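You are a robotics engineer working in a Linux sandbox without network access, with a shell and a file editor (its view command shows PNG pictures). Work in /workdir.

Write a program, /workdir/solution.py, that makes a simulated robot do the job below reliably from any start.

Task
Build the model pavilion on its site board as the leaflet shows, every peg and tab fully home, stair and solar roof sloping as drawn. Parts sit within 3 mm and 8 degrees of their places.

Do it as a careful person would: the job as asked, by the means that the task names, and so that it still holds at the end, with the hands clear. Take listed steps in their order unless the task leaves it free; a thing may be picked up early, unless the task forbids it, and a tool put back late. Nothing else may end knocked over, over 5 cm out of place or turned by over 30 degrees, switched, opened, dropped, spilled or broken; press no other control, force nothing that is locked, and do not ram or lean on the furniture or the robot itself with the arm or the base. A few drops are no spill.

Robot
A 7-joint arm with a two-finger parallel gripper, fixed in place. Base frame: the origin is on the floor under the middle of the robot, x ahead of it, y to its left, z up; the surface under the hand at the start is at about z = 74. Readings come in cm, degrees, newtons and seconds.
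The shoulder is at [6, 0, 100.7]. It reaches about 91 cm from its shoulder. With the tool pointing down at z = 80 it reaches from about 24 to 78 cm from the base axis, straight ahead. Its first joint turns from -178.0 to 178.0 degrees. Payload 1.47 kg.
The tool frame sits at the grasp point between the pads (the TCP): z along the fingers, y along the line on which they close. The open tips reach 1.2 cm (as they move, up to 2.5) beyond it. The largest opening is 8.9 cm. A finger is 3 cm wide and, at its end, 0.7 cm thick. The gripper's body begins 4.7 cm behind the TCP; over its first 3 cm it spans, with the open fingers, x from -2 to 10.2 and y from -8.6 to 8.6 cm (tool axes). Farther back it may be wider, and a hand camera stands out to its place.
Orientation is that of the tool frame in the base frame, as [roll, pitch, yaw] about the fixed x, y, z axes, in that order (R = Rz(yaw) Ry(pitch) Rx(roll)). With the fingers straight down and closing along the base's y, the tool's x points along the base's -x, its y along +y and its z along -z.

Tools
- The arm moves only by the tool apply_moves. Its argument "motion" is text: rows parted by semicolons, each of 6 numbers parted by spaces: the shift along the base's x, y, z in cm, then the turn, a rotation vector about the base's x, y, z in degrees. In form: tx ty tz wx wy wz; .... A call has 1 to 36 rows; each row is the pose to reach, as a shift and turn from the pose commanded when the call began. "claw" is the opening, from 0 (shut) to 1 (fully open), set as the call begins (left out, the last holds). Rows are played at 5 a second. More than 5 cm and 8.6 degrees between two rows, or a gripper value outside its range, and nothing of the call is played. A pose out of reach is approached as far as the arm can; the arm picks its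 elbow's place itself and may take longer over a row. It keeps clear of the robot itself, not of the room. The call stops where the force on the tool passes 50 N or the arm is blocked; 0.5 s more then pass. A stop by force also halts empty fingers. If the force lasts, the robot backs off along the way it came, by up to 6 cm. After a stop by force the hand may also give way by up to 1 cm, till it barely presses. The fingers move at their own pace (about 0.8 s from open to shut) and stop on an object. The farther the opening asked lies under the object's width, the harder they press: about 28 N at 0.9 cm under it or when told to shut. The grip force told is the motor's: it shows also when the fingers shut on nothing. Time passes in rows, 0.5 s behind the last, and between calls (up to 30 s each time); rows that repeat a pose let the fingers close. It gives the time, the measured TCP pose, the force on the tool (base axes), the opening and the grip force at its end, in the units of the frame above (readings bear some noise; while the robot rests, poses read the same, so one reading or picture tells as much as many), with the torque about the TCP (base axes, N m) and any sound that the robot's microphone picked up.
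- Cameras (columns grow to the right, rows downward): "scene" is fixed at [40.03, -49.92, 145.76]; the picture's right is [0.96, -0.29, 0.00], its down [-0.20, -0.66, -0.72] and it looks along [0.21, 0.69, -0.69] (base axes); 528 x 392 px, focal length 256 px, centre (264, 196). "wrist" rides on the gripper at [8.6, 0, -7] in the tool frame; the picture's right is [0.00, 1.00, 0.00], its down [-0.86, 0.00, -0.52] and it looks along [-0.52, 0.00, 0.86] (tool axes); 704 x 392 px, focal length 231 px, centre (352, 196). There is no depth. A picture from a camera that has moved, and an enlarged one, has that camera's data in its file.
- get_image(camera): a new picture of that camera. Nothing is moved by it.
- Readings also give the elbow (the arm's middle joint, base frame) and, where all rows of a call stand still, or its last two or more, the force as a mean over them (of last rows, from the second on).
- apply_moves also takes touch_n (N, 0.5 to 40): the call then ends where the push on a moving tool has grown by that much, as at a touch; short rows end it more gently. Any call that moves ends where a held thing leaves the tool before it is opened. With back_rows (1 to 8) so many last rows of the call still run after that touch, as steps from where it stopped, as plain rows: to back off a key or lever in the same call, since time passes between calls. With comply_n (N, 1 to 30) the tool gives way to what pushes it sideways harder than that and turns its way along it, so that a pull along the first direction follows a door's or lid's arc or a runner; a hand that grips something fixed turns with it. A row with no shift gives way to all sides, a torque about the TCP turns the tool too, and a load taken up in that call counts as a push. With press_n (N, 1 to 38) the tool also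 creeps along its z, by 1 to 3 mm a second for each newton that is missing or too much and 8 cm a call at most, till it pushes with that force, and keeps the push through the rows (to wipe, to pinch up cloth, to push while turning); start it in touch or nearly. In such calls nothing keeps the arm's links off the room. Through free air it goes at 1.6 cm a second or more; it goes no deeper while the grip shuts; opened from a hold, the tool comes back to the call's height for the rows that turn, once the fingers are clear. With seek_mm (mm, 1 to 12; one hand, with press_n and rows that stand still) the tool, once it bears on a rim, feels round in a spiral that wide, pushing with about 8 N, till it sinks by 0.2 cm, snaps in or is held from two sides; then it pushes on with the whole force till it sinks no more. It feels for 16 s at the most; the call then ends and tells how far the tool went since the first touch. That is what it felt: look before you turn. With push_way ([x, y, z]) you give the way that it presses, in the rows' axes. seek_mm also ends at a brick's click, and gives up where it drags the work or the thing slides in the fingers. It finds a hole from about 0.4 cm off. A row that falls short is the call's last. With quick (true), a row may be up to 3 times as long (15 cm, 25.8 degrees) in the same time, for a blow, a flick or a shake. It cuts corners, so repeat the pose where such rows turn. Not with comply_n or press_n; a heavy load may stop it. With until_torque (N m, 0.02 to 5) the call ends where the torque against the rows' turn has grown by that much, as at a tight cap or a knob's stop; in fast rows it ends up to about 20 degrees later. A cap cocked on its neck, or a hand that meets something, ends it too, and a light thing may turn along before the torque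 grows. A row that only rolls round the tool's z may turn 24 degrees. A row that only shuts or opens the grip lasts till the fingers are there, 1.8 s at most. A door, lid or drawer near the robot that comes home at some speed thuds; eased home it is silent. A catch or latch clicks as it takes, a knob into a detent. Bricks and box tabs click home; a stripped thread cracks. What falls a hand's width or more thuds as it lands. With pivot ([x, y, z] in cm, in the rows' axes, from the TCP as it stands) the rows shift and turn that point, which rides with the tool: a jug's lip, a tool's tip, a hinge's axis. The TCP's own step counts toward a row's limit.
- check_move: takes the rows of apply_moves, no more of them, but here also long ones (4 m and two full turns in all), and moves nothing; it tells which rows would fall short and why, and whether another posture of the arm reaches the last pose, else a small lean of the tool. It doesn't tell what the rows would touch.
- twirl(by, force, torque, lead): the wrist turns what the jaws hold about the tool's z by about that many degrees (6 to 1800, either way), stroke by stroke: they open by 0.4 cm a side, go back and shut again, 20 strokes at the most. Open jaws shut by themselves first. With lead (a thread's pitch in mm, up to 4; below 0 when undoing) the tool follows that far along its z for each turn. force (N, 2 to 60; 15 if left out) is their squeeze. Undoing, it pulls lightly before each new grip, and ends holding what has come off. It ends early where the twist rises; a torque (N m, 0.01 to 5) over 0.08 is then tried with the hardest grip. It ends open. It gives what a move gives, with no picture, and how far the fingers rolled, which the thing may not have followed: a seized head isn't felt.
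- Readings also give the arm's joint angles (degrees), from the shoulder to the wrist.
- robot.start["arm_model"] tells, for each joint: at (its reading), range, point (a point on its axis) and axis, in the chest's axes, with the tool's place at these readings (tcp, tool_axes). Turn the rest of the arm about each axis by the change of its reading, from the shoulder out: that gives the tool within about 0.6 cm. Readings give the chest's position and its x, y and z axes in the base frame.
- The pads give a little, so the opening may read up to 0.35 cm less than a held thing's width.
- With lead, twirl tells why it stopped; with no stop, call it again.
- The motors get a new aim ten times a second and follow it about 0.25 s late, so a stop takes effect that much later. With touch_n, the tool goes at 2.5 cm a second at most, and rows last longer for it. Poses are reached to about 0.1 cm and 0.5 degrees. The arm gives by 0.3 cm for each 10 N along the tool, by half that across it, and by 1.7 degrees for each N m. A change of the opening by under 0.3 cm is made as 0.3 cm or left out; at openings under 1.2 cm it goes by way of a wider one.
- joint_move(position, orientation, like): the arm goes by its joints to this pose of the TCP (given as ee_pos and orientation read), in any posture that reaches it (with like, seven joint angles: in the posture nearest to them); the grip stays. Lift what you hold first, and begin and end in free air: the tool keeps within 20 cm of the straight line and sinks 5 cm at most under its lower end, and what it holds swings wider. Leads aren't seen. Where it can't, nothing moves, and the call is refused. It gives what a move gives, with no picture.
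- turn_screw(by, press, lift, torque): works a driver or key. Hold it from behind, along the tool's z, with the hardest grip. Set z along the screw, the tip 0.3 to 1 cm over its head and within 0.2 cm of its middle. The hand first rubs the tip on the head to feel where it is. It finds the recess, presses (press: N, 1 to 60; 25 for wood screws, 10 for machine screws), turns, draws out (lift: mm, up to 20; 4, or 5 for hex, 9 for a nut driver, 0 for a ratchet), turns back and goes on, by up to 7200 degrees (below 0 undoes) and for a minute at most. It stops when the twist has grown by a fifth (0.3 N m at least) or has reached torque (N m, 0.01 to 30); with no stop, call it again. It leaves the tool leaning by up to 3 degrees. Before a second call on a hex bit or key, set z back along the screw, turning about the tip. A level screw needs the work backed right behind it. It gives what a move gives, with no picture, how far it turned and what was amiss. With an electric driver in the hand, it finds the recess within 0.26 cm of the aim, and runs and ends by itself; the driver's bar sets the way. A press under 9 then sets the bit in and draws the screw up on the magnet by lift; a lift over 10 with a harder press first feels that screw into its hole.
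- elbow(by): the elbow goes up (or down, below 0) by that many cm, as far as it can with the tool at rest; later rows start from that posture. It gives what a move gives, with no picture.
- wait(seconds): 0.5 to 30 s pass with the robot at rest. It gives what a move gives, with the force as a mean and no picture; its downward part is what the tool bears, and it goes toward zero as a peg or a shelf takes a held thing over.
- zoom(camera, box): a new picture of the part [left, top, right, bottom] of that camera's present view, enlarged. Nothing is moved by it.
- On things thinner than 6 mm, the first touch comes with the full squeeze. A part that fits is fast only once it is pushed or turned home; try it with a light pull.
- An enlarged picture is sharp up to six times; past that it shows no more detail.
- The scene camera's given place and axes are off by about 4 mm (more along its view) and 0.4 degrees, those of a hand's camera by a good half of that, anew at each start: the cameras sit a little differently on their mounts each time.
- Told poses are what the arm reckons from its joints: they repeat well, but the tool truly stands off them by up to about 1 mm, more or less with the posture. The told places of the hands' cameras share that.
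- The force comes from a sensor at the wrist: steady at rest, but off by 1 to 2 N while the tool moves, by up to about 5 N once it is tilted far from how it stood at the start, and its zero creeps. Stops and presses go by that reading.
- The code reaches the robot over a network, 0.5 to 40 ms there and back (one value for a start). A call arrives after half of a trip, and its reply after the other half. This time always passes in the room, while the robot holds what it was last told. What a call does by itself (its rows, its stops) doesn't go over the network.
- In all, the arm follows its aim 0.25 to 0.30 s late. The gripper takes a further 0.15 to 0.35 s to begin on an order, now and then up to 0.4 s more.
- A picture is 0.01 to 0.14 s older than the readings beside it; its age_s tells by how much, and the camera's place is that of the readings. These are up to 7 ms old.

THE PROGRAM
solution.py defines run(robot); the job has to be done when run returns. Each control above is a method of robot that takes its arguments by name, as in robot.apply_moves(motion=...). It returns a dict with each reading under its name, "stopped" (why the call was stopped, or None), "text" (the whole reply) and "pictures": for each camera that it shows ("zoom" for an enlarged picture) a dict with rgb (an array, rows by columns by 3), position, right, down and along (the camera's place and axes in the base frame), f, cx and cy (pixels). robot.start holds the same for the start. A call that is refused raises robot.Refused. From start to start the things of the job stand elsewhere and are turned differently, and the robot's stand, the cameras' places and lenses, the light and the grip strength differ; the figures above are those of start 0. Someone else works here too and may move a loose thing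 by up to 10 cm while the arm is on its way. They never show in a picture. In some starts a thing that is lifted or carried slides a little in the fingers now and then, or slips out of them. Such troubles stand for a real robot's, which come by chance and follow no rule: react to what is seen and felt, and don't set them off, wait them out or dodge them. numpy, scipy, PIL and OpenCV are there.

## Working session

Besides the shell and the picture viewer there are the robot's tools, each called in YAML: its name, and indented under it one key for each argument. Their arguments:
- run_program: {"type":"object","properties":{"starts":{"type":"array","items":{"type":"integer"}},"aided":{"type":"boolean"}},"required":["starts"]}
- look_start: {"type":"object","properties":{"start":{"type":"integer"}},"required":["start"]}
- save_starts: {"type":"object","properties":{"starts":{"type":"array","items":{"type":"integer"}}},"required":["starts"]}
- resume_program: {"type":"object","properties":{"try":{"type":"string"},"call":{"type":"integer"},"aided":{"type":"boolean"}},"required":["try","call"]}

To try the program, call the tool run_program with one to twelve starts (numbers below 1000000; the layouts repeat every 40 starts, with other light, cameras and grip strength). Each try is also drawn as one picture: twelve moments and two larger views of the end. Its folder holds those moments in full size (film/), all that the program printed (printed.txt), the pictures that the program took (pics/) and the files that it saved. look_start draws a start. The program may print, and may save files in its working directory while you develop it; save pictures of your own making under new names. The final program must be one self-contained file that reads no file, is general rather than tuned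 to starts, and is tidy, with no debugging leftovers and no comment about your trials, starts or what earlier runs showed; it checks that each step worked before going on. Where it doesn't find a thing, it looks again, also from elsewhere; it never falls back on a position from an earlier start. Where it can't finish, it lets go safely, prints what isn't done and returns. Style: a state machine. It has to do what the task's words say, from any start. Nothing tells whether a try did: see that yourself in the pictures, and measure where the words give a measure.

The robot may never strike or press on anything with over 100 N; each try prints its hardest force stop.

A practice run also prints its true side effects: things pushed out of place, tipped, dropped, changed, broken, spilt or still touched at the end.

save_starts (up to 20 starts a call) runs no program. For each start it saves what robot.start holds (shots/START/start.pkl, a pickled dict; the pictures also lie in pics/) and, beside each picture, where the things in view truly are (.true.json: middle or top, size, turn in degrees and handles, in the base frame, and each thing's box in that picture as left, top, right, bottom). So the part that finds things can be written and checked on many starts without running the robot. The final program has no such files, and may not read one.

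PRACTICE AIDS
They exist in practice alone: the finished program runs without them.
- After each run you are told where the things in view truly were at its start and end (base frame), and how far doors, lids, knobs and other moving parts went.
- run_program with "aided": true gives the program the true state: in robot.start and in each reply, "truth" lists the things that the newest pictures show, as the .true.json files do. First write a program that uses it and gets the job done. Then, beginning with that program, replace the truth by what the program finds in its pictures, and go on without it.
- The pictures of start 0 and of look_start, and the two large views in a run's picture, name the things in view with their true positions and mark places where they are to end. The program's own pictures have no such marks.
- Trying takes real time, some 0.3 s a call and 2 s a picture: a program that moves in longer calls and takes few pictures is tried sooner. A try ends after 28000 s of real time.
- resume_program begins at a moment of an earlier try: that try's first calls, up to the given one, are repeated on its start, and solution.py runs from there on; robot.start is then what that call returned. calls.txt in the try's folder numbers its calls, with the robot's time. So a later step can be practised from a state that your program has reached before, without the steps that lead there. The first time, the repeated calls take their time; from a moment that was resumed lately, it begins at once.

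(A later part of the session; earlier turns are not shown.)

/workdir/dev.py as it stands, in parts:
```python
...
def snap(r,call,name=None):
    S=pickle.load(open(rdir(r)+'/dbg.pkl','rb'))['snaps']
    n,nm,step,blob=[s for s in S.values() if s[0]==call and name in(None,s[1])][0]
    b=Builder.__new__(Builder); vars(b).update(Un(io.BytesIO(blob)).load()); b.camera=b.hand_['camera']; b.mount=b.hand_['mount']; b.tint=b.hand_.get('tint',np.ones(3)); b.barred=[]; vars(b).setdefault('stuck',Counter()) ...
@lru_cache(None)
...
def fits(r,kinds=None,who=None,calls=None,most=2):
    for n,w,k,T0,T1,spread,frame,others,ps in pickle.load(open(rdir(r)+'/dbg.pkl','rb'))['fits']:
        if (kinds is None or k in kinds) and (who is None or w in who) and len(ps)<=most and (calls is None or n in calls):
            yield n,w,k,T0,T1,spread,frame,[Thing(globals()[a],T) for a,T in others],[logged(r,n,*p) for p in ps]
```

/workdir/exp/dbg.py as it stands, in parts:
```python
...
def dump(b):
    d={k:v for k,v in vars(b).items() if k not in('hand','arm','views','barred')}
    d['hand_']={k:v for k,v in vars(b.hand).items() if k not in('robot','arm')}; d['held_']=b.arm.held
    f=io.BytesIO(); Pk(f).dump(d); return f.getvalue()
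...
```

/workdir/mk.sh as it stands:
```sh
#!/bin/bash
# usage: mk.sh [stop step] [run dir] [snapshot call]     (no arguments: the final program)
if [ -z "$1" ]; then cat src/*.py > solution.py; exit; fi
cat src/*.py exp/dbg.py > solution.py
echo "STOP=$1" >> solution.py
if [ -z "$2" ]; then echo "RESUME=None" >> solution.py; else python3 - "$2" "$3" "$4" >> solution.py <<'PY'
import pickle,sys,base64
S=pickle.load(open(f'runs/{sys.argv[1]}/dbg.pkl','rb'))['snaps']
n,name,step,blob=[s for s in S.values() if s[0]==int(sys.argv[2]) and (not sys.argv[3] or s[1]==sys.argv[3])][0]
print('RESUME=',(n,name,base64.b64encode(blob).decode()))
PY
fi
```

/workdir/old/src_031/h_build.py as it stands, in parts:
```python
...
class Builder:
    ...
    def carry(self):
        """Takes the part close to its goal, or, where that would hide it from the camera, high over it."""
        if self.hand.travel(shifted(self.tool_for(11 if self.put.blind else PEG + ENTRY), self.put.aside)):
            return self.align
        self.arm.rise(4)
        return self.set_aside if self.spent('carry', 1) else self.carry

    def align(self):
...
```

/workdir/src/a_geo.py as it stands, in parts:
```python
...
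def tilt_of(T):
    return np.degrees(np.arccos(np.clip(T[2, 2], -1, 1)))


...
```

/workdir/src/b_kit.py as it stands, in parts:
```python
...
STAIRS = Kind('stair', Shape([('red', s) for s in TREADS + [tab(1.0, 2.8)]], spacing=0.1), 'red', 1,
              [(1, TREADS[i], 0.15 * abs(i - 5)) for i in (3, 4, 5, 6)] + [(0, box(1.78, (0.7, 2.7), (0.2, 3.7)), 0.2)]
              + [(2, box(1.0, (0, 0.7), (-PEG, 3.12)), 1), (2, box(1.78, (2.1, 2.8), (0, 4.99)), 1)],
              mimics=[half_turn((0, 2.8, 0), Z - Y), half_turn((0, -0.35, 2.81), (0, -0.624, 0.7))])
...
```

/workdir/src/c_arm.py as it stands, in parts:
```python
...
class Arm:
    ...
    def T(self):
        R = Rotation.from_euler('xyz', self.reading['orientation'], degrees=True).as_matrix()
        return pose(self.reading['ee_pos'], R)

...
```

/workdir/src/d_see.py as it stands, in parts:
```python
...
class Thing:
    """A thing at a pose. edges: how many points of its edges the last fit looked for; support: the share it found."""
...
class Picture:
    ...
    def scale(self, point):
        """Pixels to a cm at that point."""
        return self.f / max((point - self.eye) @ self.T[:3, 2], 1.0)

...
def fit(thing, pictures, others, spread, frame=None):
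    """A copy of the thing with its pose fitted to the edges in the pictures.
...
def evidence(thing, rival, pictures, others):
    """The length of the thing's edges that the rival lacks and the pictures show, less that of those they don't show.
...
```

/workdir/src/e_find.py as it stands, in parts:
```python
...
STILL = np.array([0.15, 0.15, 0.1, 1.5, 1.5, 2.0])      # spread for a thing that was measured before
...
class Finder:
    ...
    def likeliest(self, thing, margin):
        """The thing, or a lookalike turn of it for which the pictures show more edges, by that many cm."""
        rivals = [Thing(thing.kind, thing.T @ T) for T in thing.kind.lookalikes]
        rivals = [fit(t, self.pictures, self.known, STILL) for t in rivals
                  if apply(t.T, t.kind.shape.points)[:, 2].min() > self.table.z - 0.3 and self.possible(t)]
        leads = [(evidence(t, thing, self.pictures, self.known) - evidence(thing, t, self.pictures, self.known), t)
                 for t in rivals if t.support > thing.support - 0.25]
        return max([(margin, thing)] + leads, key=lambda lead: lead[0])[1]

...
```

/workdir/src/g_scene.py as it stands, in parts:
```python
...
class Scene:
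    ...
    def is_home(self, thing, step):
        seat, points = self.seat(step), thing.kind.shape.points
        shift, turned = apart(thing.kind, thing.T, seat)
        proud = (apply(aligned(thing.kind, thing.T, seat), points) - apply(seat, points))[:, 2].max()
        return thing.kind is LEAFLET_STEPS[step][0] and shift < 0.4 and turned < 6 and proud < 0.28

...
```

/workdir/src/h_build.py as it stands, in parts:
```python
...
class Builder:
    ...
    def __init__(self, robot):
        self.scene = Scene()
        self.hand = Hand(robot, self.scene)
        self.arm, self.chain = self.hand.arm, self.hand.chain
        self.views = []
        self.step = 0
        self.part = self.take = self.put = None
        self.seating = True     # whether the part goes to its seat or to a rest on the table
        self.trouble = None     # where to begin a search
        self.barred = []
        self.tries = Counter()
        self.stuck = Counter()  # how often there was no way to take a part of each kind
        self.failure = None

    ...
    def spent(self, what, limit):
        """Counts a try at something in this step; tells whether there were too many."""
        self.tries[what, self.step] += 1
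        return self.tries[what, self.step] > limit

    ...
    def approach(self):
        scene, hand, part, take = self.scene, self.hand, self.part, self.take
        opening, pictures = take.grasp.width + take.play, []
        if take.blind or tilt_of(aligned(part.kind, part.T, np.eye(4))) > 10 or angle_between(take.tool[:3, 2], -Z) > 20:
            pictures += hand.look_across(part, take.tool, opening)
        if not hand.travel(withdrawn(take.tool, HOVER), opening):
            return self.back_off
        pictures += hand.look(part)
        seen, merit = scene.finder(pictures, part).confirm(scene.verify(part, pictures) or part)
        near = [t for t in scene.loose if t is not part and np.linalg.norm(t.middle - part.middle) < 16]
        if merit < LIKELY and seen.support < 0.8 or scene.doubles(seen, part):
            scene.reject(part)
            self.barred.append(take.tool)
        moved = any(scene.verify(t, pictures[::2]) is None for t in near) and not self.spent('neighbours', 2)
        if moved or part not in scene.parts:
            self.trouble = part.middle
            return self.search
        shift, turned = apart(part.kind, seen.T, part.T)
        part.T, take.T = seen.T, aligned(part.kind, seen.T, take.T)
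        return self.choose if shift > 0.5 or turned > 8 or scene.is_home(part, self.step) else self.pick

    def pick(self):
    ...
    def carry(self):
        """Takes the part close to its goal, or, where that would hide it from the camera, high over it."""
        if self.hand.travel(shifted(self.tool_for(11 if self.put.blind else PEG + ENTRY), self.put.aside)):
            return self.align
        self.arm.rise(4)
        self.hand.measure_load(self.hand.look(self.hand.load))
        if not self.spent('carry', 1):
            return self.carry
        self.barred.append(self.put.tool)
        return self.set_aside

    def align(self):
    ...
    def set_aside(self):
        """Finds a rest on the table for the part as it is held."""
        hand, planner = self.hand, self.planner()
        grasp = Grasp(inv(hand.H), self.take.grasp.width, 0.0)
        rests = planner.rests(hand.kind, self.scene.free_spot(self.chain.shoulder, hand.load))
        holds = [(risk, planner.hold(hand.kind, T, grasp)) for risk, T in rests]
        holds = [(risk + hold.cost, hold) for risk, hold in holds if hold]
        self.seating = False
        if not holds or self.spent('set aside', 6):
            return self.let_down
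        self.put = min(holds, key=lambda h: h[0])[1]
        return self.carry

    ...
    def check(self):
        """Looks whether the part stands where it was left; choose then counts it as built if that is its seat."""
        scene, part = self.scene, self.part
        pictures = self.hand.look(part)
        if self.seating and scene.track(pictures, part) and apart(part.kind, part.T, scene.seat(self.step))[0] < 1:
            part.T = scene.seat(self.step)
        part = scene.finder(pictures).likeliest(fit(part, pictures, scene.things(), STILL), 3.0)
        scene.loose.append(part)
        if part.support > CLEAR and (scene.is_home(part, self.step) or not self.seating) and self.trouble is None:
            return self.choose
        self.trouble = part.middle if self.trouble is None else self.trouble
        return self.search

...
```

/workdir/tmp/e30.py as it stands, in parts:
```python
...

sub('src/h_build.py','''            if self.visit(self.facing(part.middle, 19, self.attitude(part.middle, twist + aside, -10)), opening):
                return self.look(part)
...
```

```bash
cd /workdir && cat > tmp/t3.py <<'E'
from dev import *
runs=[os.path.basename(r) for r in sorted(glob.glob('runs/04[0-2]*'))+sorted(glob.glob('runs/03[0-5]*')) if os.path.exists(r+'/dbg.pkl')]
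runs=runs[int(sys.argv[1])::2]
for r in runs:
    try: FS=list(fits(r,('STAIRS',),('confirm','check'),None,4))
    except Exception as e: print(r,'err',e); continue
    for n,w,k,T0,T1,spread,frame,others,P in FS:
        if None in P or P[-1].scale(T1[:3,3])<20: continue
        t=fit(Thing(STAIRS,T1),P,others,STILL)
        out=f'{r} #{n} {w} np{len(P)} tilt {tilt_of(t.T):.0f} sup {t.support:.2f}'
        for M in STAIRS.lookalikes:
            m=fit(Thing(STAIRS,t.T@M),P,others,STILL)
            back=fit(Thing(STAIRS,m.T@M),P,others,STILL)
            out+=' | d %.2f lead %5.1f ; back d %.2f lead %5.1f'%(m.support-t.support,evidence(m,t,P,others)-evidence(t,m,P,others),back.support-m.support,evidence(back,m,P,others)-evidence(m,back,P,others))
        print(out,flush=True)
E
(OMP_NUM_THREADS=1 OPENBLAS_NUM_THREADS=1 PYTHONPATH=$PYTHONPATH:. python3 tmp/t3.py 0 > tmp/s3a.txt 2>&1 &
OMP_NUM_THREADS=1 OPENBLAS_NUM_THREADS=1 PYTHONPATH=$PYTHONPATH:. python3 tmp/t3.py 1 > tmp/s3b.txt 2>&1; wait); cat tmp/s3a.txt tmp/s3b.txt | cut -c5- | sort -k3,3 | head -90
```

```text
start12 #489 check np2 tilt 1 sup 0.97 | d -0.46 lead -19.5 ; back d 0.45 lead  19.9 | d -0.30 lead -16.7 ; back d 0.30 lead  16.7
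start138 #500 check np2 tilt 1 sup 0.88 | d -0.41 lead -24.9 ; back d 0.40 lead  23.4 | d -0.15 lead  -8.8 ; back d 0.15 lead   8.4
start138 #532 check np2 tilt 1 sup 0.88 | d -0.44 lead -27.6 ; back d 0.44 lead  27.4 | d -0.23 lead -19.6 ; back d 0.23 lead  19.6
start162 #454 check np2 tilt 1 sup 0.99 | d -0.29 lead -11.3 ; back d 0.29 lead  11.3 | d -0.26 lead -16.0 ; back d 0.26 lead  16.0
start17 #487 check np2 tilt 119 sup 0.29 | d -0.05 lead  -1.4 ; back d 0.07 lead   5.4 | d -0.04 lead   2.8 ; back d 0.03 lead  -1.5
start17 #531 check np2 tilt 146 sup 0.29 | d 0.01 lead   2.3 ; back d -0.01 lead  -2.6 | d 0.02 lead   1.2 ; back d -0.03 lead  -0.2
start17 #575 check np2 tilt 118 sup 0.41 | d -0.10 lead  -9.5 ; back d 0.12 lead   9.8 | d -0.13 lead  -6.6 ; back d 0.14 lead   6.9
start17 #619 check np2 tilt 149 sup 0.28 | d 0.00 lead  -1.2 ; back d -0.01 lead   0.9 | d -0.02 lead  -3.2 ; back d -0.00 lead   3.1
start17 #663 check np2 tilt 118 sup 0.42 | d -0.09 lead  -4.4 ; back d 0.15 lead   9.9 | d -0.06 lead  -2.5 ; back d 0.06 lead   4.1
start17 #667 check np2 tilt 1 sup 0.98 | d -0.61 lead -43.1 ; back d 0.61 lead  43.1 | d -0.38 lead -27.1 ; back d 0.38 lead  27.2
start17 #727 check np2 tilt 91 sup 0.96 | d -0.50 lead -35.1 ; back d 0.50 lead  34.8 | d -0.47 lead -23.9 ; back d 0.47 lead  24.3
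start17 #756 check np2 tilt 2 sup 0.97 | d -0.55 lead -32.1 ; back d 0.55 lead  32.4 | d -0.31 lead -18.7 ; back d 0.31 lead  18.7
start171 #417 check np2 tilt 1 sup 0.96 | d -0.51 lead -27.7 ; back d 0.50 lead  27.8 | d -0.26 lead -18.5 ; back d 0.26 lead  18.5
start175 #453 check np2 tilt 0 sup 0.96 | d -0.42 lead -27.2 ; back d 0.42 lead  27.3 | d -0.23 lead -19.1 ; back d 0.23 lead  19.1
start19 #481 check np2 tilt 0 sup 1.00 | d -0.61 lead -48.0 ; back d 0.61 lead  47.9 | d -0.37 lead -24.1 ; back d 0.37 lead  24.1
start19 #541 check np2 tilt 138 sup 0.32 | d -0.07 lead  -3.7 ; back d 0.05 lead   3.1 | d -0.10 lead  -6.7 ; back d 0.08 lead   7.2
start19 #589 check np2 tilt 1 sup 0.96 | d -0.25 lead -15.1 ; back d 0.25 lead  16.4 | d -0.01 lead  -2.9 ; back d 0.01 lead   2.7
start19 #611 check np2 tilt 0 sup 0.00 | d 0.00 lead   0.0 ; back d 0.00 lead   0.0 | d 0.00 lead   0.0 ; back d 0.00 lead   0.0
start217 #493 check np2 tilt 1 sup 0.92 | d -0.50 lead -26.1 ; back d 0.50 lead  26.2 | d -0.26 lead -17.7 ; back d 0.26 lead  17.6
start40 #485 check np2 tilt 1 sup 0.97 | d -0.29 lead -14.3 ; back d 0.27 lead  14.7 | d -0.25 lead -15.1 ; back d 0.25 lead  15.0
start41 #431 check np2 tilt 1 sup 0.95 | d -0.54 lead -32.8 ; back d 0.54 lead  32.6 | d -0.31 lead -17.5 ; back d 0.32 lead  17.5
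start42 #442 check np2 tilt 1 sup 0.98 | d -0.29 lead -10.9 ; back d 0.29 lead  10.9 | d -0.25 lead -15.2 ; back d 0.25 lead  15.4
start43 #444 check np2 tilt 0 sup 0.96 | d -0.53 lead -30.0 ; back d 0.52 lead  30.0 | d -0.26 lead -17.0 ; back d 0.25 lead  16.8
start44 #459 check np2 tilt 1 sup 0.88 | d -0.12 lead  -6.0 ; back d -0.14 lead  -5.8 | d -0.20 lead  -7.9 ; back d 0.20 lead   8.0
start45 #417 check np2 tilt 1 sup 0.98 | d -0.31 lead -13.8 ; back d 0.31 lead  13.8 | d -0.28 lead -16.8 ; back d 0.29 lead  16.8
start46 #552 check np2 tilt 0 sup 0.92 | d -0.43 lead -26.5 ; back d 0.43 lead  24.8 | d -0.16 lead -10.1 ; back d 0.16 lead  10.1
start46 #574 check np2 tilt 0 sup 0.94 | d -0.47 lead -28.2 ; back d 0.47 lead  28.0 | d -0.25 lead -19.3 ; back d 0.25 lead  19.3
start47 #421 check np2 tilt 0 sup 0.96 | d -0.52 lead -32.5 ; back d 0.52 lead  32.6 | d -0.26 lead -20.3 ; back d 0.26 lead  20.3
start48 #424 check np2 tilt 0 sup 0.93 | d -0.43 lead -23.3 ; back d 0.43 lead  23.6 | d -0.26 lead -20.2 ; back d 0.26 lead  20.2
start49 #474 check np2 tilt 1 sup 0.95 | d -0.25 lead -11.4 ; back d 0.25 lead  11.4 | d -0.24 lead -13.3 ; back d 0.24 lead  13.2
start50 #420 check np2 tilt 0 sup 0.86 | d -0.04 lead   0.0 ; back d -0.82 lead   0.0 | d -0.11 lead   0.0 ; back d 0.11 lead   0.0
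start51 #416 check np2 tilt 1 sup 0.94 | d -0.51 lead -34.4 ; back d 0.51 lead  34.8 | d -0.26 lead -18.5 ; back d 0.26 lead  18.6
start52 #415 check np2 tilt 1 sup 0.94 | d -0.47 lead -27.4 ; back d 0.47 lead  27.2 | d -0.25 lead -19.6 ; back d 0.25 lead  19.5
start53 #595 check np2 tilt 1 sup 0.92 | d -0.52 lead -30.6 ; back d 0.52 lead  30.6 | d -0.21 lead -16.8 ; back d 0.21 lead  16.9
start54 #427 check np2 tilt 1 sup 0.97 | d -0.28 lead -11.9 ; back d 0.28 lead  12.1 | d -0.26 lead -16.3 ; back d 0.27 lead  16.1
start55 #455 check np2 tilt 1 sup 0.97 | d -0.54 lead -33.7 ; back d 0.54 lead  33.6 | d -0.33 lead -15.1 ; back d 0.33 lead  15.0
start55 #477 check np2 tilt 0 sup 0.92 | d -0.29 lead -14.9 ; back d 0.29 lead  15.0 | d -0.23 lead -19.4 ; back d 0.23 lead  19.3
start56 #513 check np2 tilt 0 sup 0.89 | d -0.36 lead -17.1 ; back d 0.36 lead  17.2 | d -0.13 lead  -9.3 ; back d 0.13 lead   9.3
start56 #536 check np2 tilt 0 sup 0.95 | d -0.48 lead -28.3 ; back d 0.48 lead  28.5 | d -0.25 lead -18.8 ; back d 0.25 lead  19.0
start6 #418 check np2 tilt 1 sup 0.88 | d -0.19 lead  -8.1 ; back d -0.12 lead -17.1 | d -0.18 lead  -8.6 ; back d 0.18 lead   8.8
start6 #464 check np2 tilt 0 sup 0.91 | d -0.44 lead -28.9 ; back d 0.44 lead  28.4 | d -0.17 lead -10.8 ; back d 0.17 lead  10.9
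start80 #441 check np2 tilt 1 sup 0.96 | d -0.51 lead -25.0 ; back d 0.50 lead  25.1 | d -0.23 lead -13.3 ; back d 0.23 lead  13.5
start84 #631 check np2 tilt 1 sup 0.79 | d -0.35 lead  -8.0 ; back d 0.34 lead   7.7 | d -0.14 lead  -6.4 ; back d 0.14 lead   6.3
start85 #469 check np2 tilt 1 sup 0.93 | d -0.30 lead -13.6 ; back d 0.30 lead  13.7 | d -0.29 lead -16.3 ; back d 0.29 lead  16.1
start88 #452 check np2 tilt 1 sup 0.97 | d -0.43 lead -24.4 ; back d 0.43 lead  23.7 | d -0.24 lead -18.0 ; back d 0.24 lead  18.0
start9 #608 check np2 tilt 52 sup 0.42 | d -0.14 lead  -6.8 ; back d 0.16 lead   6.8 | d -0.14 lead  -8.6 ; back d 0.14 lead   8.5
start9 #691 check np2 tilt 1 sup 0.89 | d -0.46 lead -26.4 ; back d 0.46 lead  26.6 | d -0.24 lead -16.8 ; back d 0.24 lead  16.7
start99 #502 check np2 tilt 91 sup 0.93 | d -0.34 lead -30.3 ; back d 0.33 lead  30.3 | d -0.36 lead -18.0 ; back d 0.36 lead  17.5
start99 #525 check np2 tilt 0 sup 0.99 | d -0.56 lead -35.0 ; back d 0.56 lead  34.7 | d -0.33 lead -20.9 ; back d 0.33 lead  20.8
start99 #548 check np2 tilt 1 sup 0.96 | d -0.22 lead -10.9 ; back d 0.23 lead  10.7 | d -0.20 lead -14.0 ; back d 0.20 lead  14.0
start12 #428 confirm np2 tilt 1 sup 0.94 | d -0.47 lead -29.5 ; back d 0.47 lead  29.1 | d -0.23 lead  -9.5 ; back d 0.23 lead   9.4
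start12 #459 confirm np3 tilt 91 sup 0.89 | d -0.35 lead -22.3 ; back d 0.35 lead  22.4 | d -0.41 lead -21.6 ; back d 0.41 lead  21.6
start12 #467 confirm np4 tilt 89 sup 0.79 | d -0.29 lead -48.6 ; back d 0.29 lead  48.5 | d -0.33 lead -23.9 ; back d 0.33 lead  23.7
start138 #485 confirm np2 tilt 0 sup 0.89 | d -0.17 lead  -4.9 ; back d 0.17 lead   4.9 | d -0.11 lead  -6.2 ; back d 0.11 lead   5.8
start138 #504 confirm np2 tilt 1 sup 0.91 | d -0.47 lead -31.0 ; back d 0.47 lead  30.8 | d -0.21 lead  -8.9 ; back d 0.21 lead   8.9
start162 #424 confirm np2 tilt 1 sup 0.96 | d -0.31 lead -17.2 ; back d 0.31 lead  17.3 | d -0.34 lead -15.3 ; back d 0.34 lead  15.1
start17 #432 confirm np2 tilt 1 sup 0.96 | d -0.49 lead -25.0 ; back d 0.49 lead  25.3 | d -0.32 lead -16.2 ; back d 0.32 lead  16.2
start17 #463 confirm np3 tilt 138 sup 0.94 | d -0.51 lead -40.1 ; back d 0.51 lead  40.1 | d -0.54 lead -43.7 ; back d 0.54 lead  43.6
start17 #471 confirm np4 tilt 138 sup 0.86 | d -0.22 lead -56.6 ; back d 0.23 lead  56.4 | d -0.32 lead -67.5 ; back d 0.32 lead  67.7
start17 #516 confirm np4 tilt 138 sup 0.84 | d -0.33 lead -51.8 ; back d 0.33 lead  51.9 | d -0.42 lead -68.7 ; back d 0.42 lead  68.8
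start17 #560 confirm np4 tilt 138 sup 0.90 | d -0.38 lead -54.0 ; back d 0.38 lead  54.0 | d -0.49 lead -71.1 ; back d 0.49 lead  70.9
start17 #604 confirm np4 tilt 139 sup 0.87 | d -0.34 lead -54.2 ; back d 0.34 lead  54.3 | d -0.44 lead -67.8 ; back d 0.44 lead  67.8
start17 #608 confirm np2 tilt 0 sup 0.95 | d -0.47 lead -29.3 ; back d 0.47 lead  29.0 | d -0.23 lead -13.3 ; back d 0.23 lead  13.3
start17 #639 confirm np3 tilt 91 sup 0.92 | d -0.49 lead -52.6 ; back d 0.48 lead  52.8 | d -0.29 lead -27.2 ; back d 0.29 lead  27.1
start17 #647 confirm np4 tilt 90 sup 0.92 | d -0.36 lead -48.9 ; back d 0.36 lead  48.9 | d -0.44 lead -39.0 ; back d 0.44 lead  38.8
start17 #648 confirm np4 tilt 138 sup 0.88 | d -0.36 lead -51.8 ; back d 0.36 lead  51.9 | d -0.49 lead -68.9 ; back d 0.49 lead  69.0
start17 #672 confirm np2 tilt 1 sup 0.98 | d -0.30 lead -16.8 ; back d 0.30 lead  16.8 | d -0.32 lead -16.5 ; back d 0.32 lead  16.5
start17 #703 confirm np3 tilt 90 sup 0.94 | d -0.44 lead -41.9 ; back d 0.44 lead  41.8 | d -0.32 lead -31.1 ; back d 0.32 lead  30.7
start17 #711 confirm np4 tilt 90 sup 0.93 | d -0.46 lead -70.9 ; back d 0.46 lead  70.7 | d -0.44 lead -47.5 ; back d 0.44 lead  47.4
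start17 #735 confirm np4 tilt 90 sup 0.93 | d -0.38 lead -51.1 ; back d 0.38 lead  51.0 | d -0.43 lead -35.8 ; back d 0.43 lead  35.8
start171 #399 confirm np2 tilt 0 sup 0.89 | d -0.45 lead -27.4 ; back d 0.44 lead  27.5 | d -0.23 lead -12.4 ; back d 0.23 lead  12.5
start175 #428 confirm np2 tilt 0 sup 0.96 | d -0.43 lead -24.7 ; back d 0.43 lead  24.7 | d -0.24 lead -10.6 ; back d 0.24 lead  10.6
start19 #462 confirm np2 tilt 1 sup 0.99 | d -0.61 lead -40.7 ; back d 0.61 lead  40.4 | d -0.38 lead -23.6 ; back d 0.38 lead  23.6
start19 #486 confirm np2 tilt 0 sup 0.96 | d -0.47 lead -20.7 ; back d 0.47 lead  21.5 | d -0.24 lead -12.5 ; back d 0.24 lead  12.6
start19 #525 confirm np4 tilt 138 sup 0.78 | d -0.16 lead -57.9 ; back d 0.16 lead  57.9 | d -0.27 lead -66.8 ; back d 0.27 lead  66.5
start19 #570 confirm np4 tilt 90 sup 0.93 | d -0.40 lead -46.2 ; back d 0.40 lead  46.3 | d -0.12 lead  -4.5 ; back d 0.12 lead   4.5
start19 #593 confirm np2 tilt 1 sup 0.94 | d -0.43 lead -27.2 ; back d 0.43 lead  24.3 | d -0.20 lead -12.6 ; back d 0.19 lead  10.4
start217 #475 confirm np2 tilt 1 sup 0.94 | d -0.32 lead -16.7 ; back d 0.32 lead  16.7 | d -0.32 lead -15.8 ; back d 0.32 lead  15.7
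start4 #611 confirm np2 tilt 2 sup 0.90 | d -0.32 lead -15.2 ; back d 0.23 lead  11.0 | d -0.13 lead  -5.6 ; back d 0.13 lead   5.6
start40 #464 confirm np2 tilt 8 sup 0.97 | d -0.28 lead -14.3 ; back d 0.28 lead  14.0 | d -0.26 lead -15.2 ; back d 0.26 lead  15.1
start41 #413 confirm np2 tilt 1 sup 0.92 | d -0.31 lead -15.6 ; back d 0.31 lead  15.8 | d -0.31 lead -15.0 ; back d 0.31 lead  14.9
start42 #424 confirm np2 tilt 1 sup 0.95 | d -0.50 lead -25.4 ; back d 0.50 lead  25.3 | d -0.30 lead -16.5 ; back d 0.30 lead  16.5
start43 #425 confirm np2 tilt 0 sup 0.97 | d -0.31 lead -16.9 ; back d 0.31 lead  16.9 | d -0.33 lead -15.9 ; back d 0.33 lead  15.7
start44 #429 confirm np2 tilt 1 sup 0.91 | d -0.36 lead -12.7 ; back d 0.31 lead  15.5 | d -0.11 lead  -3.8 ; back d 0.11 lead   3.7
start45 #399 confirm np2 tilt 1 sup 0.96 | d -0.50 lead -28.8 ; back d 0.50 lead  28.5 | d -0.33 lead -17.0 ; back d 0.33 lead  17.1
start46 #537 confirm np2 tilt 1 sup 0.92 | d -0.42 lead -25.3 ; back d 0.42 lead  25.4 | d -0.14 lead  -4.8 ; back d 0.14 lead   4.7
start46 #556 confirm np2 tilt 0 sup 0.91 | d -0.44 lead -30.0 ; back d 0.44 lead  29.6 | d -0.21 lead -10.2 ; back d 0.21 lead  10.3
start47 #403 confirm np2 tilt 0 sup 0.95 | d -0.49 lead -30.0 ; back d 0.49 lead  30.0 | d -0.26 lead -12.2 ; back d 0.26 lead  12.0
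start48 #406 confirm np2 tilt 0 sup 0.95 | d -0.51 lead -26.1 ; back d 0.51 lead  26.1 | d -0.24 lead -11.1 ; back d 0.24 lead  11.1
start49 #449 confirm np2 tilt 1 sup 0.94 | d -0.54 lead -30.2 ; back d 0.54 lead  30.1 | d -0.29 lead -14.8 ; back d 0.29 lead  14.8
```

```bash
cd /workdir && grep -H "flipped" runs/0[2-4]*/log.txt | cut -c6-130; python3 - <<'E'
def sub(p,a,b):
    s=open(p).read(); assert s.count(a)==1,(p,a,s.count(a)); open(p,'w').write(s.replace(a,b))
sub('src/e_find.py','''        """The thing, or a lookalike turn of it for which the pictures show more edges, by that many cm."""
''','''        """The thing, or a lookalike turn of it for which the pictures show more edges, by that many cm.

        A lookalike that fits less closely has to show all the more.
        """
''')
sub('src/e_find.py','''        leads = [(evidence(t, thing, self.pictures, self.known) - evidence(thing, t, self.pictures, self.known), t)
                 for t in rivals if t.support > thing.support - 0.25]
''','''        leads = [(evidence(t, thing, self.pictures, self.known) - evidence(thing, t, self.pictures, self.known)
                  - 20 * max(thing.support - t.support, 0), t) for t in rivals if t.support > thing.support - 0.25]
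''')
H='src/h_build.py'
sub(H,'''        self.barred = []
        self.tries''','''        self.earlier = {}       # the pictures of a part that have just called for a new plan
        self.barred = []        # the tool's poses in which a try has failed
        self.tries''')
sub(H,'''        opening, pictures = take.grasp.width + take.play, []
''','''        opening, pictures = take.grasp.width + take.play, self.earlier.get(part, [])
        self.earlier = {}
''')
sub(H,'''        return self.choose if shift > 0.5 or turned > 8 or scene.is_home(part, self.step) else self.pick
''','''        if shift < 0.5 and turned < 8 and not scene.is_home(part, self.step):
            return self.pick
        self.earlier = {part: pictures[-2:]}
        if self.spent('new plan', 3):
            self.barred.append(take.tool)
        return self.choose
''')
sub(H,'''        if not self.spent('carry', 1):
            return self.carry
        self.barred.append(self.put.tool)
        return self.set_aside
''','''        return self.set_aside if self.spent('carry', 1) else self.carry
''')
sub(H,'''        hand, planner = self.hand, self.planner()
        grasp =''','''        self.barred.append(self.put.tool)
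        hand, planner = self.hand, self.planner()
        grasp =''')
sub(H,'''        self.trouble = part.middle if self.trouble is None else self.trouble
''','''        self.barred.append(self.put.tool)
        self.trouble = part.middle if self.trouble is None else self.trouble
''')
E
diff -r old/src_043 src
```

```text
027_start12/log.txt:  !! flipped[confirm] #1161 roof tilt 172>8 lead 130.5
028_start15/log.txt:  !! flipped[confirm] #319 upper floor tilt 2>178 lead 64.8
028_start15/log.txt:  !! flipped[confirm] #529 roof tilt 1>177 lead 71.8
028_start16/log.txt:  !! flipped[check] #172 orange wall tilt 1>179 lead 9.0
028_start16/log.txt:  !! flipped[confirm] #199 orange wall tilt 1>88 lead 6.6
028_start16/log.txt:  !! flipped[confirm] #437 upper floor tilt 1>180 lead 64.5
028_start16/log.txt:  !! flipped[confirm] #664 roof tilt 1>179 lead 35.5
029_start17/log.txt:  !! flipped[confirm] #770 solar roof tilt 91>91 lead 3.8
029_start18/log.txt:  !! flipped[review_built] #541 orange wall tilt 1>179 lead 4.3
029_start18/log.txt:  !! flipped[confirm] #572 orange wall tilt 179>1 lead 8.0
029_start18/log.txt:  !! flipped[confirm] #880 roof tilt 164>15 lead 95.9
030_start17/log.txt:  !! flipped[confirm] #89 lift core tilt 2>3 lead 8.8
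031_start17/log.txt:  !! flipped[confirm] #184 lift core tilt 179>1 lead 15.1
041_start53/log.txt:  !! flipped[confirm] #476 solar roof tilt 9>171 lead 5.1
042_start85/log.txt:  !! flipped[confirm] #85 solar roof tilt 2>1 lead 81.5
diff -r old/src_043/e_find.py src/e_find.py
217c217,220
<         """The thing, or a lookalike turn of it for which the pictures show more edges, by that many cm."""
---
>         """The thing, or a lookalike turn of it for which the pictures show more edges, by that many cm.
> 
>         A lookalike that fits less closely has to show all the more.
>         """
221,222c224,225
<         leads = [(evidence(t, thing, self.pictures, self.known) - evidence(thing, t, self.pictures, self.known), t)
<                  for t in rivals if t.support > thing.support - 0.25]
---
>         leads = [(evidence(t, thing, self.pictures, self.known) - evidence(thing, t, self.pictures, self.known)
>                   - 20 * max(thing.support - t.support, 0), t) for t in rivals if t.support > thing.support - 0.25]
diff -r old/src_043/h_build.py src/h_build.py
148c148,149
<         self.barred = []
---
>         self.earlier = {}       # the pictures of a part that have just called for a new plan
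>         self.barred = []        # the tool's poses in which a try has failed
288c289,290
<         opening, pictures = take.grasp.width + take.play, []
---
>         opening, pictures = take.grasp.width + take.play, self.earlier.get(part, [])
>         self.earlier = {}
305c307,312
<         return self.choose if shift > 0.5 or turned > 8 or scene.is_home(part, self.step) else self.pick
---
>         if shift < 0.5 and turned < 8 and not scene.is_home(part, self.step):
>             return self.pick
>         self.earlier = {part: pictures[-2:]}
>         if self.spent('new plan', 3):
>             self.barred.append(take.tool)
>         return self.choose
379,382c386
<         if not self.spent('carry', 1):
<             return self.carry
<         self.barred.append(self.put.tool)
<         return self.set_aside
---
>         return self.set_aside if self.spent('carry', 1) else self.carry
432a437
>         self.barred.append(self.put.tool)
464a470
>         self.barred.append(self.put.tool)
```

```bash
cd /workdir && sed -i "s/not in('hand','arm','views','barred')/not in('hand','arm','views','barred','earlier')/" exp/dbg.py && sed -i "s/b.barred=\[\]; vars(b).setdefault/b.barred=[]; b.earlier={}; vars(b).setdefault/" dev.py && ./mk.sh 20 && python3 -c "exec(open('solution.py').read())" && cat sm.sh lg.sh
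```

```text
#!/bin/bash
# sm.sh run step-from step-to [width]: the log of some steps, without calls and good fits
awk -v a=$2 -v b=$3 '/^\[/{s=$3} s>=a&&s<=b' runs/$1*/log.txt | grep -v '^   #' | grep -v '^\[\(approach\|pick\|carry\|align\|release\|check\|insert\)' | grep -v 'fit\[.*sup=\(0.[89]\|1.0\)' | grep -v 'verify\[.*sup 0.[789].*off \[0.[01]' | grep -v 'gone\[find_parts' | sed 's/  */ /g; s/\[ /[/g; s/ \]/]/g; s/stopped in row//; s/; the commanded pose is//' | cut -c1-${4:-165}
#!/bin/bash
# lg.sh run from-call to-call [width]: the log between two calls, without the calls
awk -v a=${2:-0} -v b=${3:-99999} '/^   #/{n=substr($1,2)+0} /^\[/{n=$5+0} n>=a&&n<=b' runs/$1*/log.txt | grep -v '^   #' | grep -v '^\[\(approach\|pick\|carry\|align\|release\|check\|insert\)' | sed 's/  */ /g; s/\[ /[/g; s/ \]/]/g' | cut -c1-${4:-150}
```

run_program:
  starts: [23,63,21,62]
  aided: false

```text
start 23: the program ran to its end; ended at 849 s after 552 calls; force stops 0; side effects: none; picture: runs/044_start23/film.png
truly, at the start (base frame, cm): model site board middle [43.2, -10.5, 74.9], turned -93.0 degrees; grey lift core middle [59.2, -3.0, 76.5], turned -151.0 degrees; white column middle [30.0, 25.7, 77.2], turned -85.0 degrees; white column middle [30.4, 20.7, 77.2], turned -85.0 degrees; white column middle [30.8, 15.7, 77.2], turned -85.0 degrees; white column middle [31.2, 10.7, 77.2], turned -85.0 degrees; orange wall middle [35.5, 25.1, 76.9], turned -85.0 degrees; yellow end wall middle [41.1, -31.3, 77.2], turned -99.0 degrees; teal window screen middle [34.9, -33.9, 76.9], turned -99.0 degrees; round tree middle [33.3, 36.5, 76.8], turned -8.0 degrees; orange wall middle [36.1, 17.9, 76.9], turned -85.0 degrees; yellow end wall middle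 [40.4, -35.8, 77.2], turned -99.0 degrees; teal window screen middle [31.0, -33.2, 76.9], turned -99.0 degrees; round tree middle [41.2, 30.7, 76.8], turned -5.0 degrees; pointed tree middle [53.9, 26.7, 77.5], turned -3.0 degrees; red stair middle [68.9, -44.0, 76.8], turned 29.0 degrees
truly, at the end (base frame, cm): model site board middle [43.2, -10.5, 74.9], turned -93.0 degrees; yellow end wall middle [45.3, -1.7, 83.0], turned 87.0 degrees; round tree middle [36.1, -12.6, 78.0], turned 137.0 degrees; orange wall middle [41.0, -6.1, 77.7], turned -93.0 degrees; yellow end wall middle [44.6, -14.5, 83.0], turned -93.0 degrees; teal window screen middle [40.9, -7.9, 82.7], turned -93.0 degrees; round tree middle [36.7, -1.6, 78.0], turned 79.0 degrees; pointed tree middle [37.1, -21.1, 78.7], turned -97.0 degrees; solar roof middle [44.8, -11.6, 86.4], turned -93.0 degrees; gold lantern middle [45.0, -6.1, 90.1], turned -63.0 degrees; white upper floor middle [44.9, -8.1, 82.7], turned 87.0 degrees; grey roof middle [45.0, -8.1, 86.1], turned -93.0 degrees; blue dome middle [45.0, -6.1, 87.8], turned -179.0 degrees; model parts holder middle [36.0, 18.6, 74.5], turned -85.0 degrees; model parts holder middle [36.4, -38.7, 74.5], turned -99.0 degrees; leaflet middle [80.9, -4.2, 87.3], turned -98.0 degrees
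built 20 real 1264 s 16:lay_ 18:hops5

start 63: the program ran to its end; ended at 893 s after 579 calls; force stops 0; side effects: none; picture: runs/044_start63/film.png
truly, at the start (base frame, cm): model site board middle [43.2, -10.5, 74.9], turned -93.0 degrees; grey lift core middle [59.2, -3.0, 76.5], turned -151.0 degrees; white column middle [30.0, 25.7, 77.2], turned -85.0 degrees; white column middle [30.4, 20.7, 77.2], turned -85.0 degrees; white column middle [30.8, 15.7, 77.2], turned -85.0 degrees; white column middle [31.2, 10.7, 77.2], turned -85.0 degrees; orange wall middle [35.5, 25.1, 76.9], turned -85.0 degrees; yellow end wall middle [41.1, -31.3, 77.2], turned -99.0 degrees; teal window screen middle [34.9, -33.9, 76.9], turned -99.0 degrees; round tree middle [33.3, 36.5, 76.8], turned -8.0 degrees; orange wall middle [36.1, 17.9, 76.9], turned -85.0 degrees; yellow end wall middle [40.4, -35.8, 77.2], turned -99.0 degrees; teal window screen middle [31.0, -33.2, 76.9], turned -99.0 degrees; round tree middle [41.2, 30.7, 76.8], turned -5.0 degrees; pointed tree middle [53.9, 26.7, 77.5], turned -3.0 degrees; red stair middle [68.9, -44.0, 76.8], turned 29.0 degrees
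truly, at the end (base frame, cm): model site board middle [43.2, -10.5, 74.9], turned -93.0 degrees; yellow end wall middle [45.3, -1.7, 83.0], turned 87.0 degrees; round tree middle [36.7, -1.6, 78.0], turned 68.0 degrees; yellow end wall middle [44.6, -14.5, 83.0], turned -93.0 degrees; round tree middle [36.1, -12.6, 78.0], turned -12.0 degrees; pointed tree middle [37.2, -21.2, 78.7], turned -96.0 degrees; solar roof middle [44.8, -11.6, 86.4], turned -93.0 degrees; gold lantern middle [45.1, -6.1, 90.1], turned -63.0 degrees; white upper floor middle [44.9, -8.1, 82.7], turned 87.0 degrees; grey roof middle [45.0, -8.1, 86.1], turned -93.0 degrees; blue dome middle [45.1, -6.1, 87.8], turned -165.0 degrees; model parts holder middle [36.1, 18.6, 74.5], turned -85.0 degrees; model parts holder middle [36.3, -38.7, 74.5], turned -99.0 degrees; leaflet middle [80.9, -4.2, 87.3], turned -98.0 degrees
built 20 real 1260 s 16:lay_ 18:reco 18:sear

start 21: the program ran to its end; ended at 957 s after 631 calls; force stops 0; side effects: none; picture: runs/044_start21/film.png
truly, at the start (base frame, cm): model site board middle [37.9, -9.8, 74.9], turned -92.0 degrees; grey lift core middle [55.2, -1.8, 76.5], turned 68.0 degrees; white column middle [33.4, 26.0, 77.2], turned -86.0 degrees; white column middle [33.8, 21.0, 77.2], turned -86.0 degrees; white column middle [34.1, 16.0, 77.2], turned -86.0 degrees; white column middle [34.5, 11.1, 77.2], turned -86.0 degrees; orange wall middle [39.0, 25.4, 76.9], turned -86.0 degrees; yellow end wall middle [41.8, -29.7, 77.2], turned -87.0 degrees; teal window screen middle [36.2, -33.5, 76.9], turned -87.0 degrees; round tree middle [61.0, -4.3, 76.8], turned 30.0 degrees; orange wall middle [39.5, 18.2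, 76.9], turned -86.0 degrees; yellow end wall middle [42.0, -34.2, 77.2], turned -87.0 degrees; teal window screen middle [32.2, -33.7, 76.9], turned -87.0 degrees; round tree middle [34.4, 35.3, 76.8], turned 78.0 degrees; pointed tree middle [26.8, 10.3, 77.5], turned 155.0 degrees; red stair middle [37.1, -54.3, 76.8], turned -55.0 degrees
truly, at the end (base frame, cm): model site board middle [37.9, -9.8, 74.9], turned -92.0 degrees; yellow end wall middle [39.8, -0.9, 83.0], turned 88.0 degrees; round tree middle [30.8, -12.0, 78.0], turned -130.0 degrees; yellow end wall middle [39.4, -13.7, 83.0], turned -92.0 degrees; teal window screen middle [35.6, -7.2, 82.7], turned -92.0 degrees; round tree middle [31.2, -1.1, 78.0], turned 173.0 degrees; pointed tree middle [32.1, -20.6, 78.7], turned 75.0 degrees; red stair middle [40.4, -16.3, 78.0], turned -92.0 degrees; solar roof middle [39.5, -10.8, 86.4], turned -92.0 degrees; gold lantern middle [39.5, -5.3, 90.1], turned 138.0 degrees; white upper floor middle [39.6, -7.4, 82.7], turned -92.0 degrees; grey roof middle [39.6, -7.3, 86.1], turned -92.0 degrees; blue dome middle [39.6, -5.3, 87.8], turned -165.0 degrees; model parts holder middle [39.5, 18.9, 74.5], turned -86.0 degrees; model parts holder middle [38.7, -37.9, 74.5], turned -87.0 degrees
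built 20 real 1515 s 0:sear 1:hops5

start 62: the program ran to its end; ended at 1001 s after 637 calls; force stops 0; side effects: none; picture: runs/044_start62/film.png
truly, at the start (base frame, cm): model site board middle [40.8, 27.6, 74.9], turned 115.0 degrees; grey lift core middle [57.0, 39.2, 76.5], turned 112.0 degrees; white column middle [8.1, 44.9, 77.2], turned -45.0 degrees; white column middle [11.7, 41.4, 77.2], turned -45.0 degrees; white column middle [15.2, 37.8, 77.2], turned -45.0 degrees; white column middle [18.7, 34.3, 77.2], turned -45.0 degrees; orange wall middle [12.7, 48.1, 76.9], turned -45.0 degrees; yellow end wall middle [53.8, 11.7, 77.2], turned -43.0 degrees; teal window screen middle [52.5, 5.2, 76.9], turned -43.0 degrees; round tree middle [4.0, 49.4, 76.8], turned -13.0 degrees; orange wall middle [17.8, 43.0, 76.9], turned -45.0 degrees; yellow end wall middle [57.1, 8.6, 77.2], turned -43.0 degrees; teal window screen middle [49.7, 2.2, 76.9], turned -43.0 degrees; round tree middle [12.4, 60.5, 76.8], turned 4.0 degrees; pointed tree middle [22.6, 45.6, 77.9], turned -45.0 degrees; red stair middle [78.5, -5.6, 76.8], turned -44.0 degrees
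truly, at the end (base frame, cm): model site board middle [40.8, 27.7, 74.9], turned 115.0 degrees; orange wall middle [36.1, 24.8, 77.7], turned -65.0 degrees; yellow end wall middle [43.3, 19.0, 83.0], turned 115.0 degrees; teal window screen middle [36.9, 23.1, 82.7], turned 115.0 degrees; round tree middle [50.7, 22.8, 78.0], turned -84.0 degrees; yellow end wall middle [37.9, 30.6, 83.0], turned 115.0 degrees; round tree middle [46.2, 32.9, 78.0], turned -48.0 degrees; pointed tree middle [41.2, 39.9, 78.7], turned -64.0 degrees; red stair middle [35.7, 32.4, 78.0], turned 115.0 degrees; solar roof middle [39.1, 28.0, 86.4], turned 115.0 degrees; gold lantern middle [41.5, 22.9, 90.1], turned -48.0 degrees; white upper floor middle [40.6, 24.7, 82.7], turned -65.0 degrees; grey roof middle [40.6, 24.8, 86.1], turned 115.0 degrees; blue dome middle [41.4, 22.9, 87.8], turned -111.0 degrees; model parts holder middle [17.3, 43.5, 74.5], turned -45.0 degrees; model parts holder middle [57.3, 3.7, 74.5], turned -43.0 degrees
built 20 real 1507 s 6:reco 6:sear 16:lay_ 16:hops5 16:hops13
```

```bash
cd /workdir && awk '/^\[/{s=$3} s==16' runs/044_start62/log.txt | sed 's/  */ /g; s/\[ /[/g; s/ \]/]/g' | grep -v "^ #" | cut -c1-220
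```

```text
[approach] step 16 call 439 t=677 real=1045
 fit[confirm] #443 stair: d=[-0.01 -0.01 -0.03] r=[-0.02 -0. -0.02] sup=0.87 n=522 at [78.59 -5.62 74.51] tilt 0.1
[pick] step 16 call 443 t=712 real=1063
[carry] step 16 call 448 t=722 real=1069
[align] step 16 call 450 t=728 real=1079
 fit[measure_load] #452 stair: d=[-0.13 0.07 -0.03] r=[0.53 0.15 0.16] sup=0.97 n=467 at [67.97 22.45 75.88] tilt 0.4
[lay_down] step 16 call 452 t=728 real=1080
[release] step 16 call 454 t=733 real=1085
[check] step 16 call 456 t=736 real=1087
 fit[check] #458 stair: d=[0.02 -0.01 -0.] r=[-0.05 -0.16 0.15] sup=0.94 n=517 at [68.1 22.53 74.52] tilt 0.1
[choose] step 16 call 458 t=736 real=1089
 grasp stair G [1.62 1.75 5.63] z [-0.26 0. -0.97] w 2.1 costs 2.18 0.53 0.51 play 1.3 1.3 lean 15>15 seat
[approach] step 16 call 458 t=736 real=1092
 fit[confirm] #462 stair: d=[0.01 -0.01 0.02] r=[0.07 -0.03 -0.05] sup=0.96 n=655 at [68.14 22.5 74.6] tilt 0.6
[pick] step 16 call 462 t=744 real=1099
[carry] step 16 call 467 t=752 real=1103
[align] step 16 call 470 t=769 real=1117
 fit[measure_load] #472 stair: d=[-0.2 0. 0.09] r=[-0.18 0.99 0.17] sup=0.94 n=485 at [34.82 32.82 77.08] tilt 1.1
 fit[measure_load] #475 stair: d=[0.01 0. -0.03] r=[0.19 0.33 0.44] sup=0.97 n=480 at [35.75 32.42 77.09] tilt 0.3
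[insert] step 16 call 475 t=772 real=1122
 == seated stair [-1.09 0.59 1.57] [0.21 0.01 0.08] in tool [0.53 -0.74 -1.78] calls 17 -> align
[align] step 16 call 492 t=796 real=1169
 fit[measure_load] #494 stair: d=[-0.05 -0. 0.02] r=[-0.17 -0.38 -0.64] sup=0.94 n=484 at [34.66 32.96 77.39] tilt 0.3
 fit[measure_load] #497 stair: d=[0.03 0.01 -0.01] r=[0.14 0.28 0.42] sup=0.96 n=484 at [35.66 32.42 77.16] tilt 0.5
[insert] step 16 call 497 t=799 real=1174
 == seated stair [-1.01 0.56 1.65] [0.06 0.07 0.28] in tool [0.45 -0.68 -1.85] calls 41 -> align
[align] step 16 call 538 t=860 real=1321
 fit[measure_load] #540 stair: d=[0.01 0. 0.01] r=[0.07 -0.23 -0.14] sup=0.96 n=483 at [34.7 32.97 77.45] tilt 0.3
 fit[measure_load] #543 stair: d=[0.03 0.01 -0.01] r=[-0. -0.11 -0.] sup=0.96 n=489 at [35.75 32.43 77.18] tilt 0.4
[insert] step 16 call 543 t=862 real=1325
 == seated stair [-0.04 -0.02 0.03] [-0.02 0.09 -0.14] in tool [-0. -0.05 -0.03] calls 2 -> release
[release] step 16 call 545 t=867 real=1338
[check] step 16 call 547 t=870 real=1342
 fit[check] #549 stair: d=[-0. -0.01 0.01] r=[0.43 0.02 0.05] sup=0.97 n=649 at [35.74 32.4 75.82] tilt 0.3
[choose] step 16 call 549 t=870 real=1344
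 grasp pointed tree G [0. 0. 3.71] z [0. 0. -1.] w 2.4 costs 1.20 0.00 0.00 play 1.3 1.3 lean 0>0 seat
```

```bash
cd /workdir && ./sm.sh 044_start21 0 1 200 | tail -32; echo; ./sm.sh 044_start23 18 18 200; grep -h "== seated" runs/044_start*/log.txt | awk '$(NF-2)>3' | sed 's/  */ /g'
```

```text
 verify[review] #156 window screen sup 0.91 off [0.37 1.26]
 verify[review] #156 roof sup 0.88 off [0.3 0.3]
 verify[review] #156 pointed tree sup 0.92 off [0.48 0.76]
 verify[review] #156 solar roof sup 0.94 off [0.42 1.51]
 verify[review] #156 lantern sup 0.70 off [0.21 1.13]
 verify[review] #156 lift core sup 0.79 off [0.3 10.68]
[choose] step 0 call 156 t=184 real=619
 grasp lift core G [-0.59 0. 4.46] z [0.26 0. -0.97] w 2.6 costs 0.60 0.18 0.38 play 1.3 1.3 lean 2>15 seat
 verify[approach] #164 lift core sup 0.86 off [0.51 13.65]
 verify[<genexpr>] #164 round tree sup 0.92 off [0.55 0.6]
[choose] step 0 call 164 t=201 real=634
 grasp lift core G [0. 0. 4.3] z [0. 0. -1.] w 2.6 costs 0.51 0.01 0.00 play 1.3 1.3 lean 0>1 seat
 verify[<genexpr>] #168 round tree sup 0.84 off [0.63 0.93]
 verify[track] #177 site board sup 0.99 off [0.49 0.57]
 == seated lift core [-0.07 -0. -0.08] [-0.05 -0.09 0.] in tool [-0.07 0.01 0.08] calls 5 -> release
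[choose] step 0 call 189 t=236 real=665
 grasp orange wall G [0. 0. 4.12] z [0. 0. -1.] w 4.8 costs 0.60 0.49 0.01 play 0.9 1.3 lean 1>0 seat
 verify[approach] #193 orange wall sup 0.98 off [0.58 1.5]
 verify[<genexpr>] #193 orange wall sup 0.83 off [0.33 1.27]
 verify[<genexpr>] #193 column sup 0.93 off [0.28 1.34]
 verify[<genexpr>] #193 round tree sup 0.94 off [0.6 0.66]
[choose] step 1 call 193 t=243 real=673
 grasp orange wall G [1. 0. 4.29] z [0. 0. -1.] w 0.6 costs 1.61 0.13 0.21 play 1.3 1.3 lean 2>0 seat
 verify[<genexpr>] #197 orange wall sup 0.88 off [0.56 0.74]
 verify[<genexpr>] #197 column sup 0.95 off [0.65 1.44]
 verify[<genexpr>] #197 column sup 0.94 off [0.31 1.24]
 verify[<genexpr>] #197 round tree sup 0.91 off [0.77 0.12]
 fit[measure_load] #207 orange wall: d=[-0.04 -0.01 0.04] r=[-0.32 -0.18 0.14] sup=0.77 n=226 at [43.16 -9.13 76.75] tilt 0.7
 == seated orange wall [0.02 -0.01 1.63] [-0.26 0.06 -0.21] in tool [0.02 -0.01 -1.63] calls 16 -> align
 == seated orange wall [0.01 -0.05 -0.] [-0.16 0.16 -0.02] in tool [0.05 -0.01 0.] calls 2 -> release
[choose] step 1 call 231 t=306 real=732
 grasp orange wall G [0. 0. 4.12] z [0. 0. -1.] w 4.8 costs 0.60 0.02 0.05 play 1.3 1.3 lean 1>1 seat

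 == seated round tree [-0.03 0.07 1.75] [-0.1 -0.05 0.] in tool [-0.37 0.01 -1.71] calls 16 -> align
 fit[measure_load] #494 round tree: d=[0.01 0.02 -0.08] r=[0.43 5.01 -0.19] sup=0.71 n=321 at [36.44 -1.33 77.54] tilt 4.8
 fit[measure_load] #494 round tree: d=[0.01 0.02 -0.08] r=[0.51 5.01 -0.01] sup=0.72 n=321 at [36.44 -1.33 77.54] tilt 4.8
 fit[measure_load] #497 round tree: d=[0.05 -0.01 -0.05] r=[-0.08 -0.53 0.1] sup=0.76 n=321 at [36.6 -1.47 77.16] tilt 0.5
 fit[measure_load] #497 round tree: d=[0.08 -0.01 -0.08] r=[0.01 -0.69 0.34] sup=0.75 n=320 at [36.58 -1.45 77.18] tilt 0.6
 == seated round tree [-0. 0.04 0.13] [0.39 0.23 -0.] in tool [-0.01 0.02 -0.13] calls 8 -> release
[choose] step 18 call 509 t=784 real=1190
 grasp round tree G [-1. 0. 4.78] z [0. 0. -1.] w 3.0 costs 1.55 0.00 0.72 play 1.3 1.3 lean 0>0 seat
 == seated lift core [-0.07 -0. -0.08] [-0.05 -0.09 0. ] in tool [-0.07 0.01 0.08] calls 5 -> release
 == seated orange wall [ 0.02 -0.01 1.63] [-0.26 0.06 -0.21] in tool [ 0.02 -0.01 -1.63] calls 16 -> align
 == seated round tree [ 0.19 -0.06 0.1 ] [ 0.1 -0.04 -0. ] in tool [-0.2 0.05 -0.1 ] calls 5 -> release
 == seated round tree [ 0.18 -0.02 0.13] [-0.07 -0.14 -0. ] in tool [-0.17 -0.06 -0.13] calls 5 -> release
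 == seated lift core [-0.04 0.02 -0.12] [ 0.03 -0.1 -0.02] in tool [-0.04 -0.02 0.12] calls 5 -> release
 == seated orange wall [ 0.14 -0.03 0.14] [0.02 0.26 0.2 ] in tool [ 0.14 0.02 -0.15] calls 8 -> release
 == seated pointed tree [-0.02 0.07 -0.01] [-0.47 -0.03 -0. ] in tool [-0.07 -0.01 0.01] calls 5 -> release
 == seated round tree [-0.03 0.07 1.75] [-0.1 -0.05 0. ] in tool [-0.37 0.01 -1.71] calls 16 -> align
 == seated round tree [-0. 0.04 0.13] [ 0.39 0.23 -0. ] in tool [-0.01 0.02 -0.13] calls 8 -> release
 == seated solar roof [ 0.03 0.13 -0.04] [0.43 0.04 0.19] in tool [-0.1 -0.08 0.04] calls 5 -> release
 == seated lantern [0.13 0.07 0.01] [-0. 0.33 0. ] in tool [ 0.15 -0.01 0.03] calls 8 -> release
 == seated stair [-1.09 0.59 1.57] [0.21 0.01 0.08] in tool [ 0.53 -0.74 -1.78] calls 17 -> align
 == seated stair [-1.01 0.56 1.65] [0.06 0.07 0.28] in tool [ 0.45 -0.68 -1.85] calls 41 -> align
 == seated pointed tree [-0.03 -0.02 -0.02] [ 0.17 -0.18 0. ] in tool [-0.03 -0.02 0.02] calls 5 -> release
 == seated round tree [-0.07 -0.02 -0.05] [-0.35 -0.19 -0. ] in tool [-0.07 -0.01 0.05] calls 5 -> release
 == seated lift core [-0.1 0. -0.08] [0.25 0.13 0.02] in tool [-0.1 0. 0.08] calls 5 -> release
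 == seated column [-0.06 0.02 -0.04] [-0.36 -0.24 0. ] in tool [-0.07 -0. 0.04] calls 5 -> release
 == seated round tree [-0.12 0.18 0.06] [0.33 0.04 0. ] in tool [ 0.19 0.03 -0.11] calls 8 -> release
```

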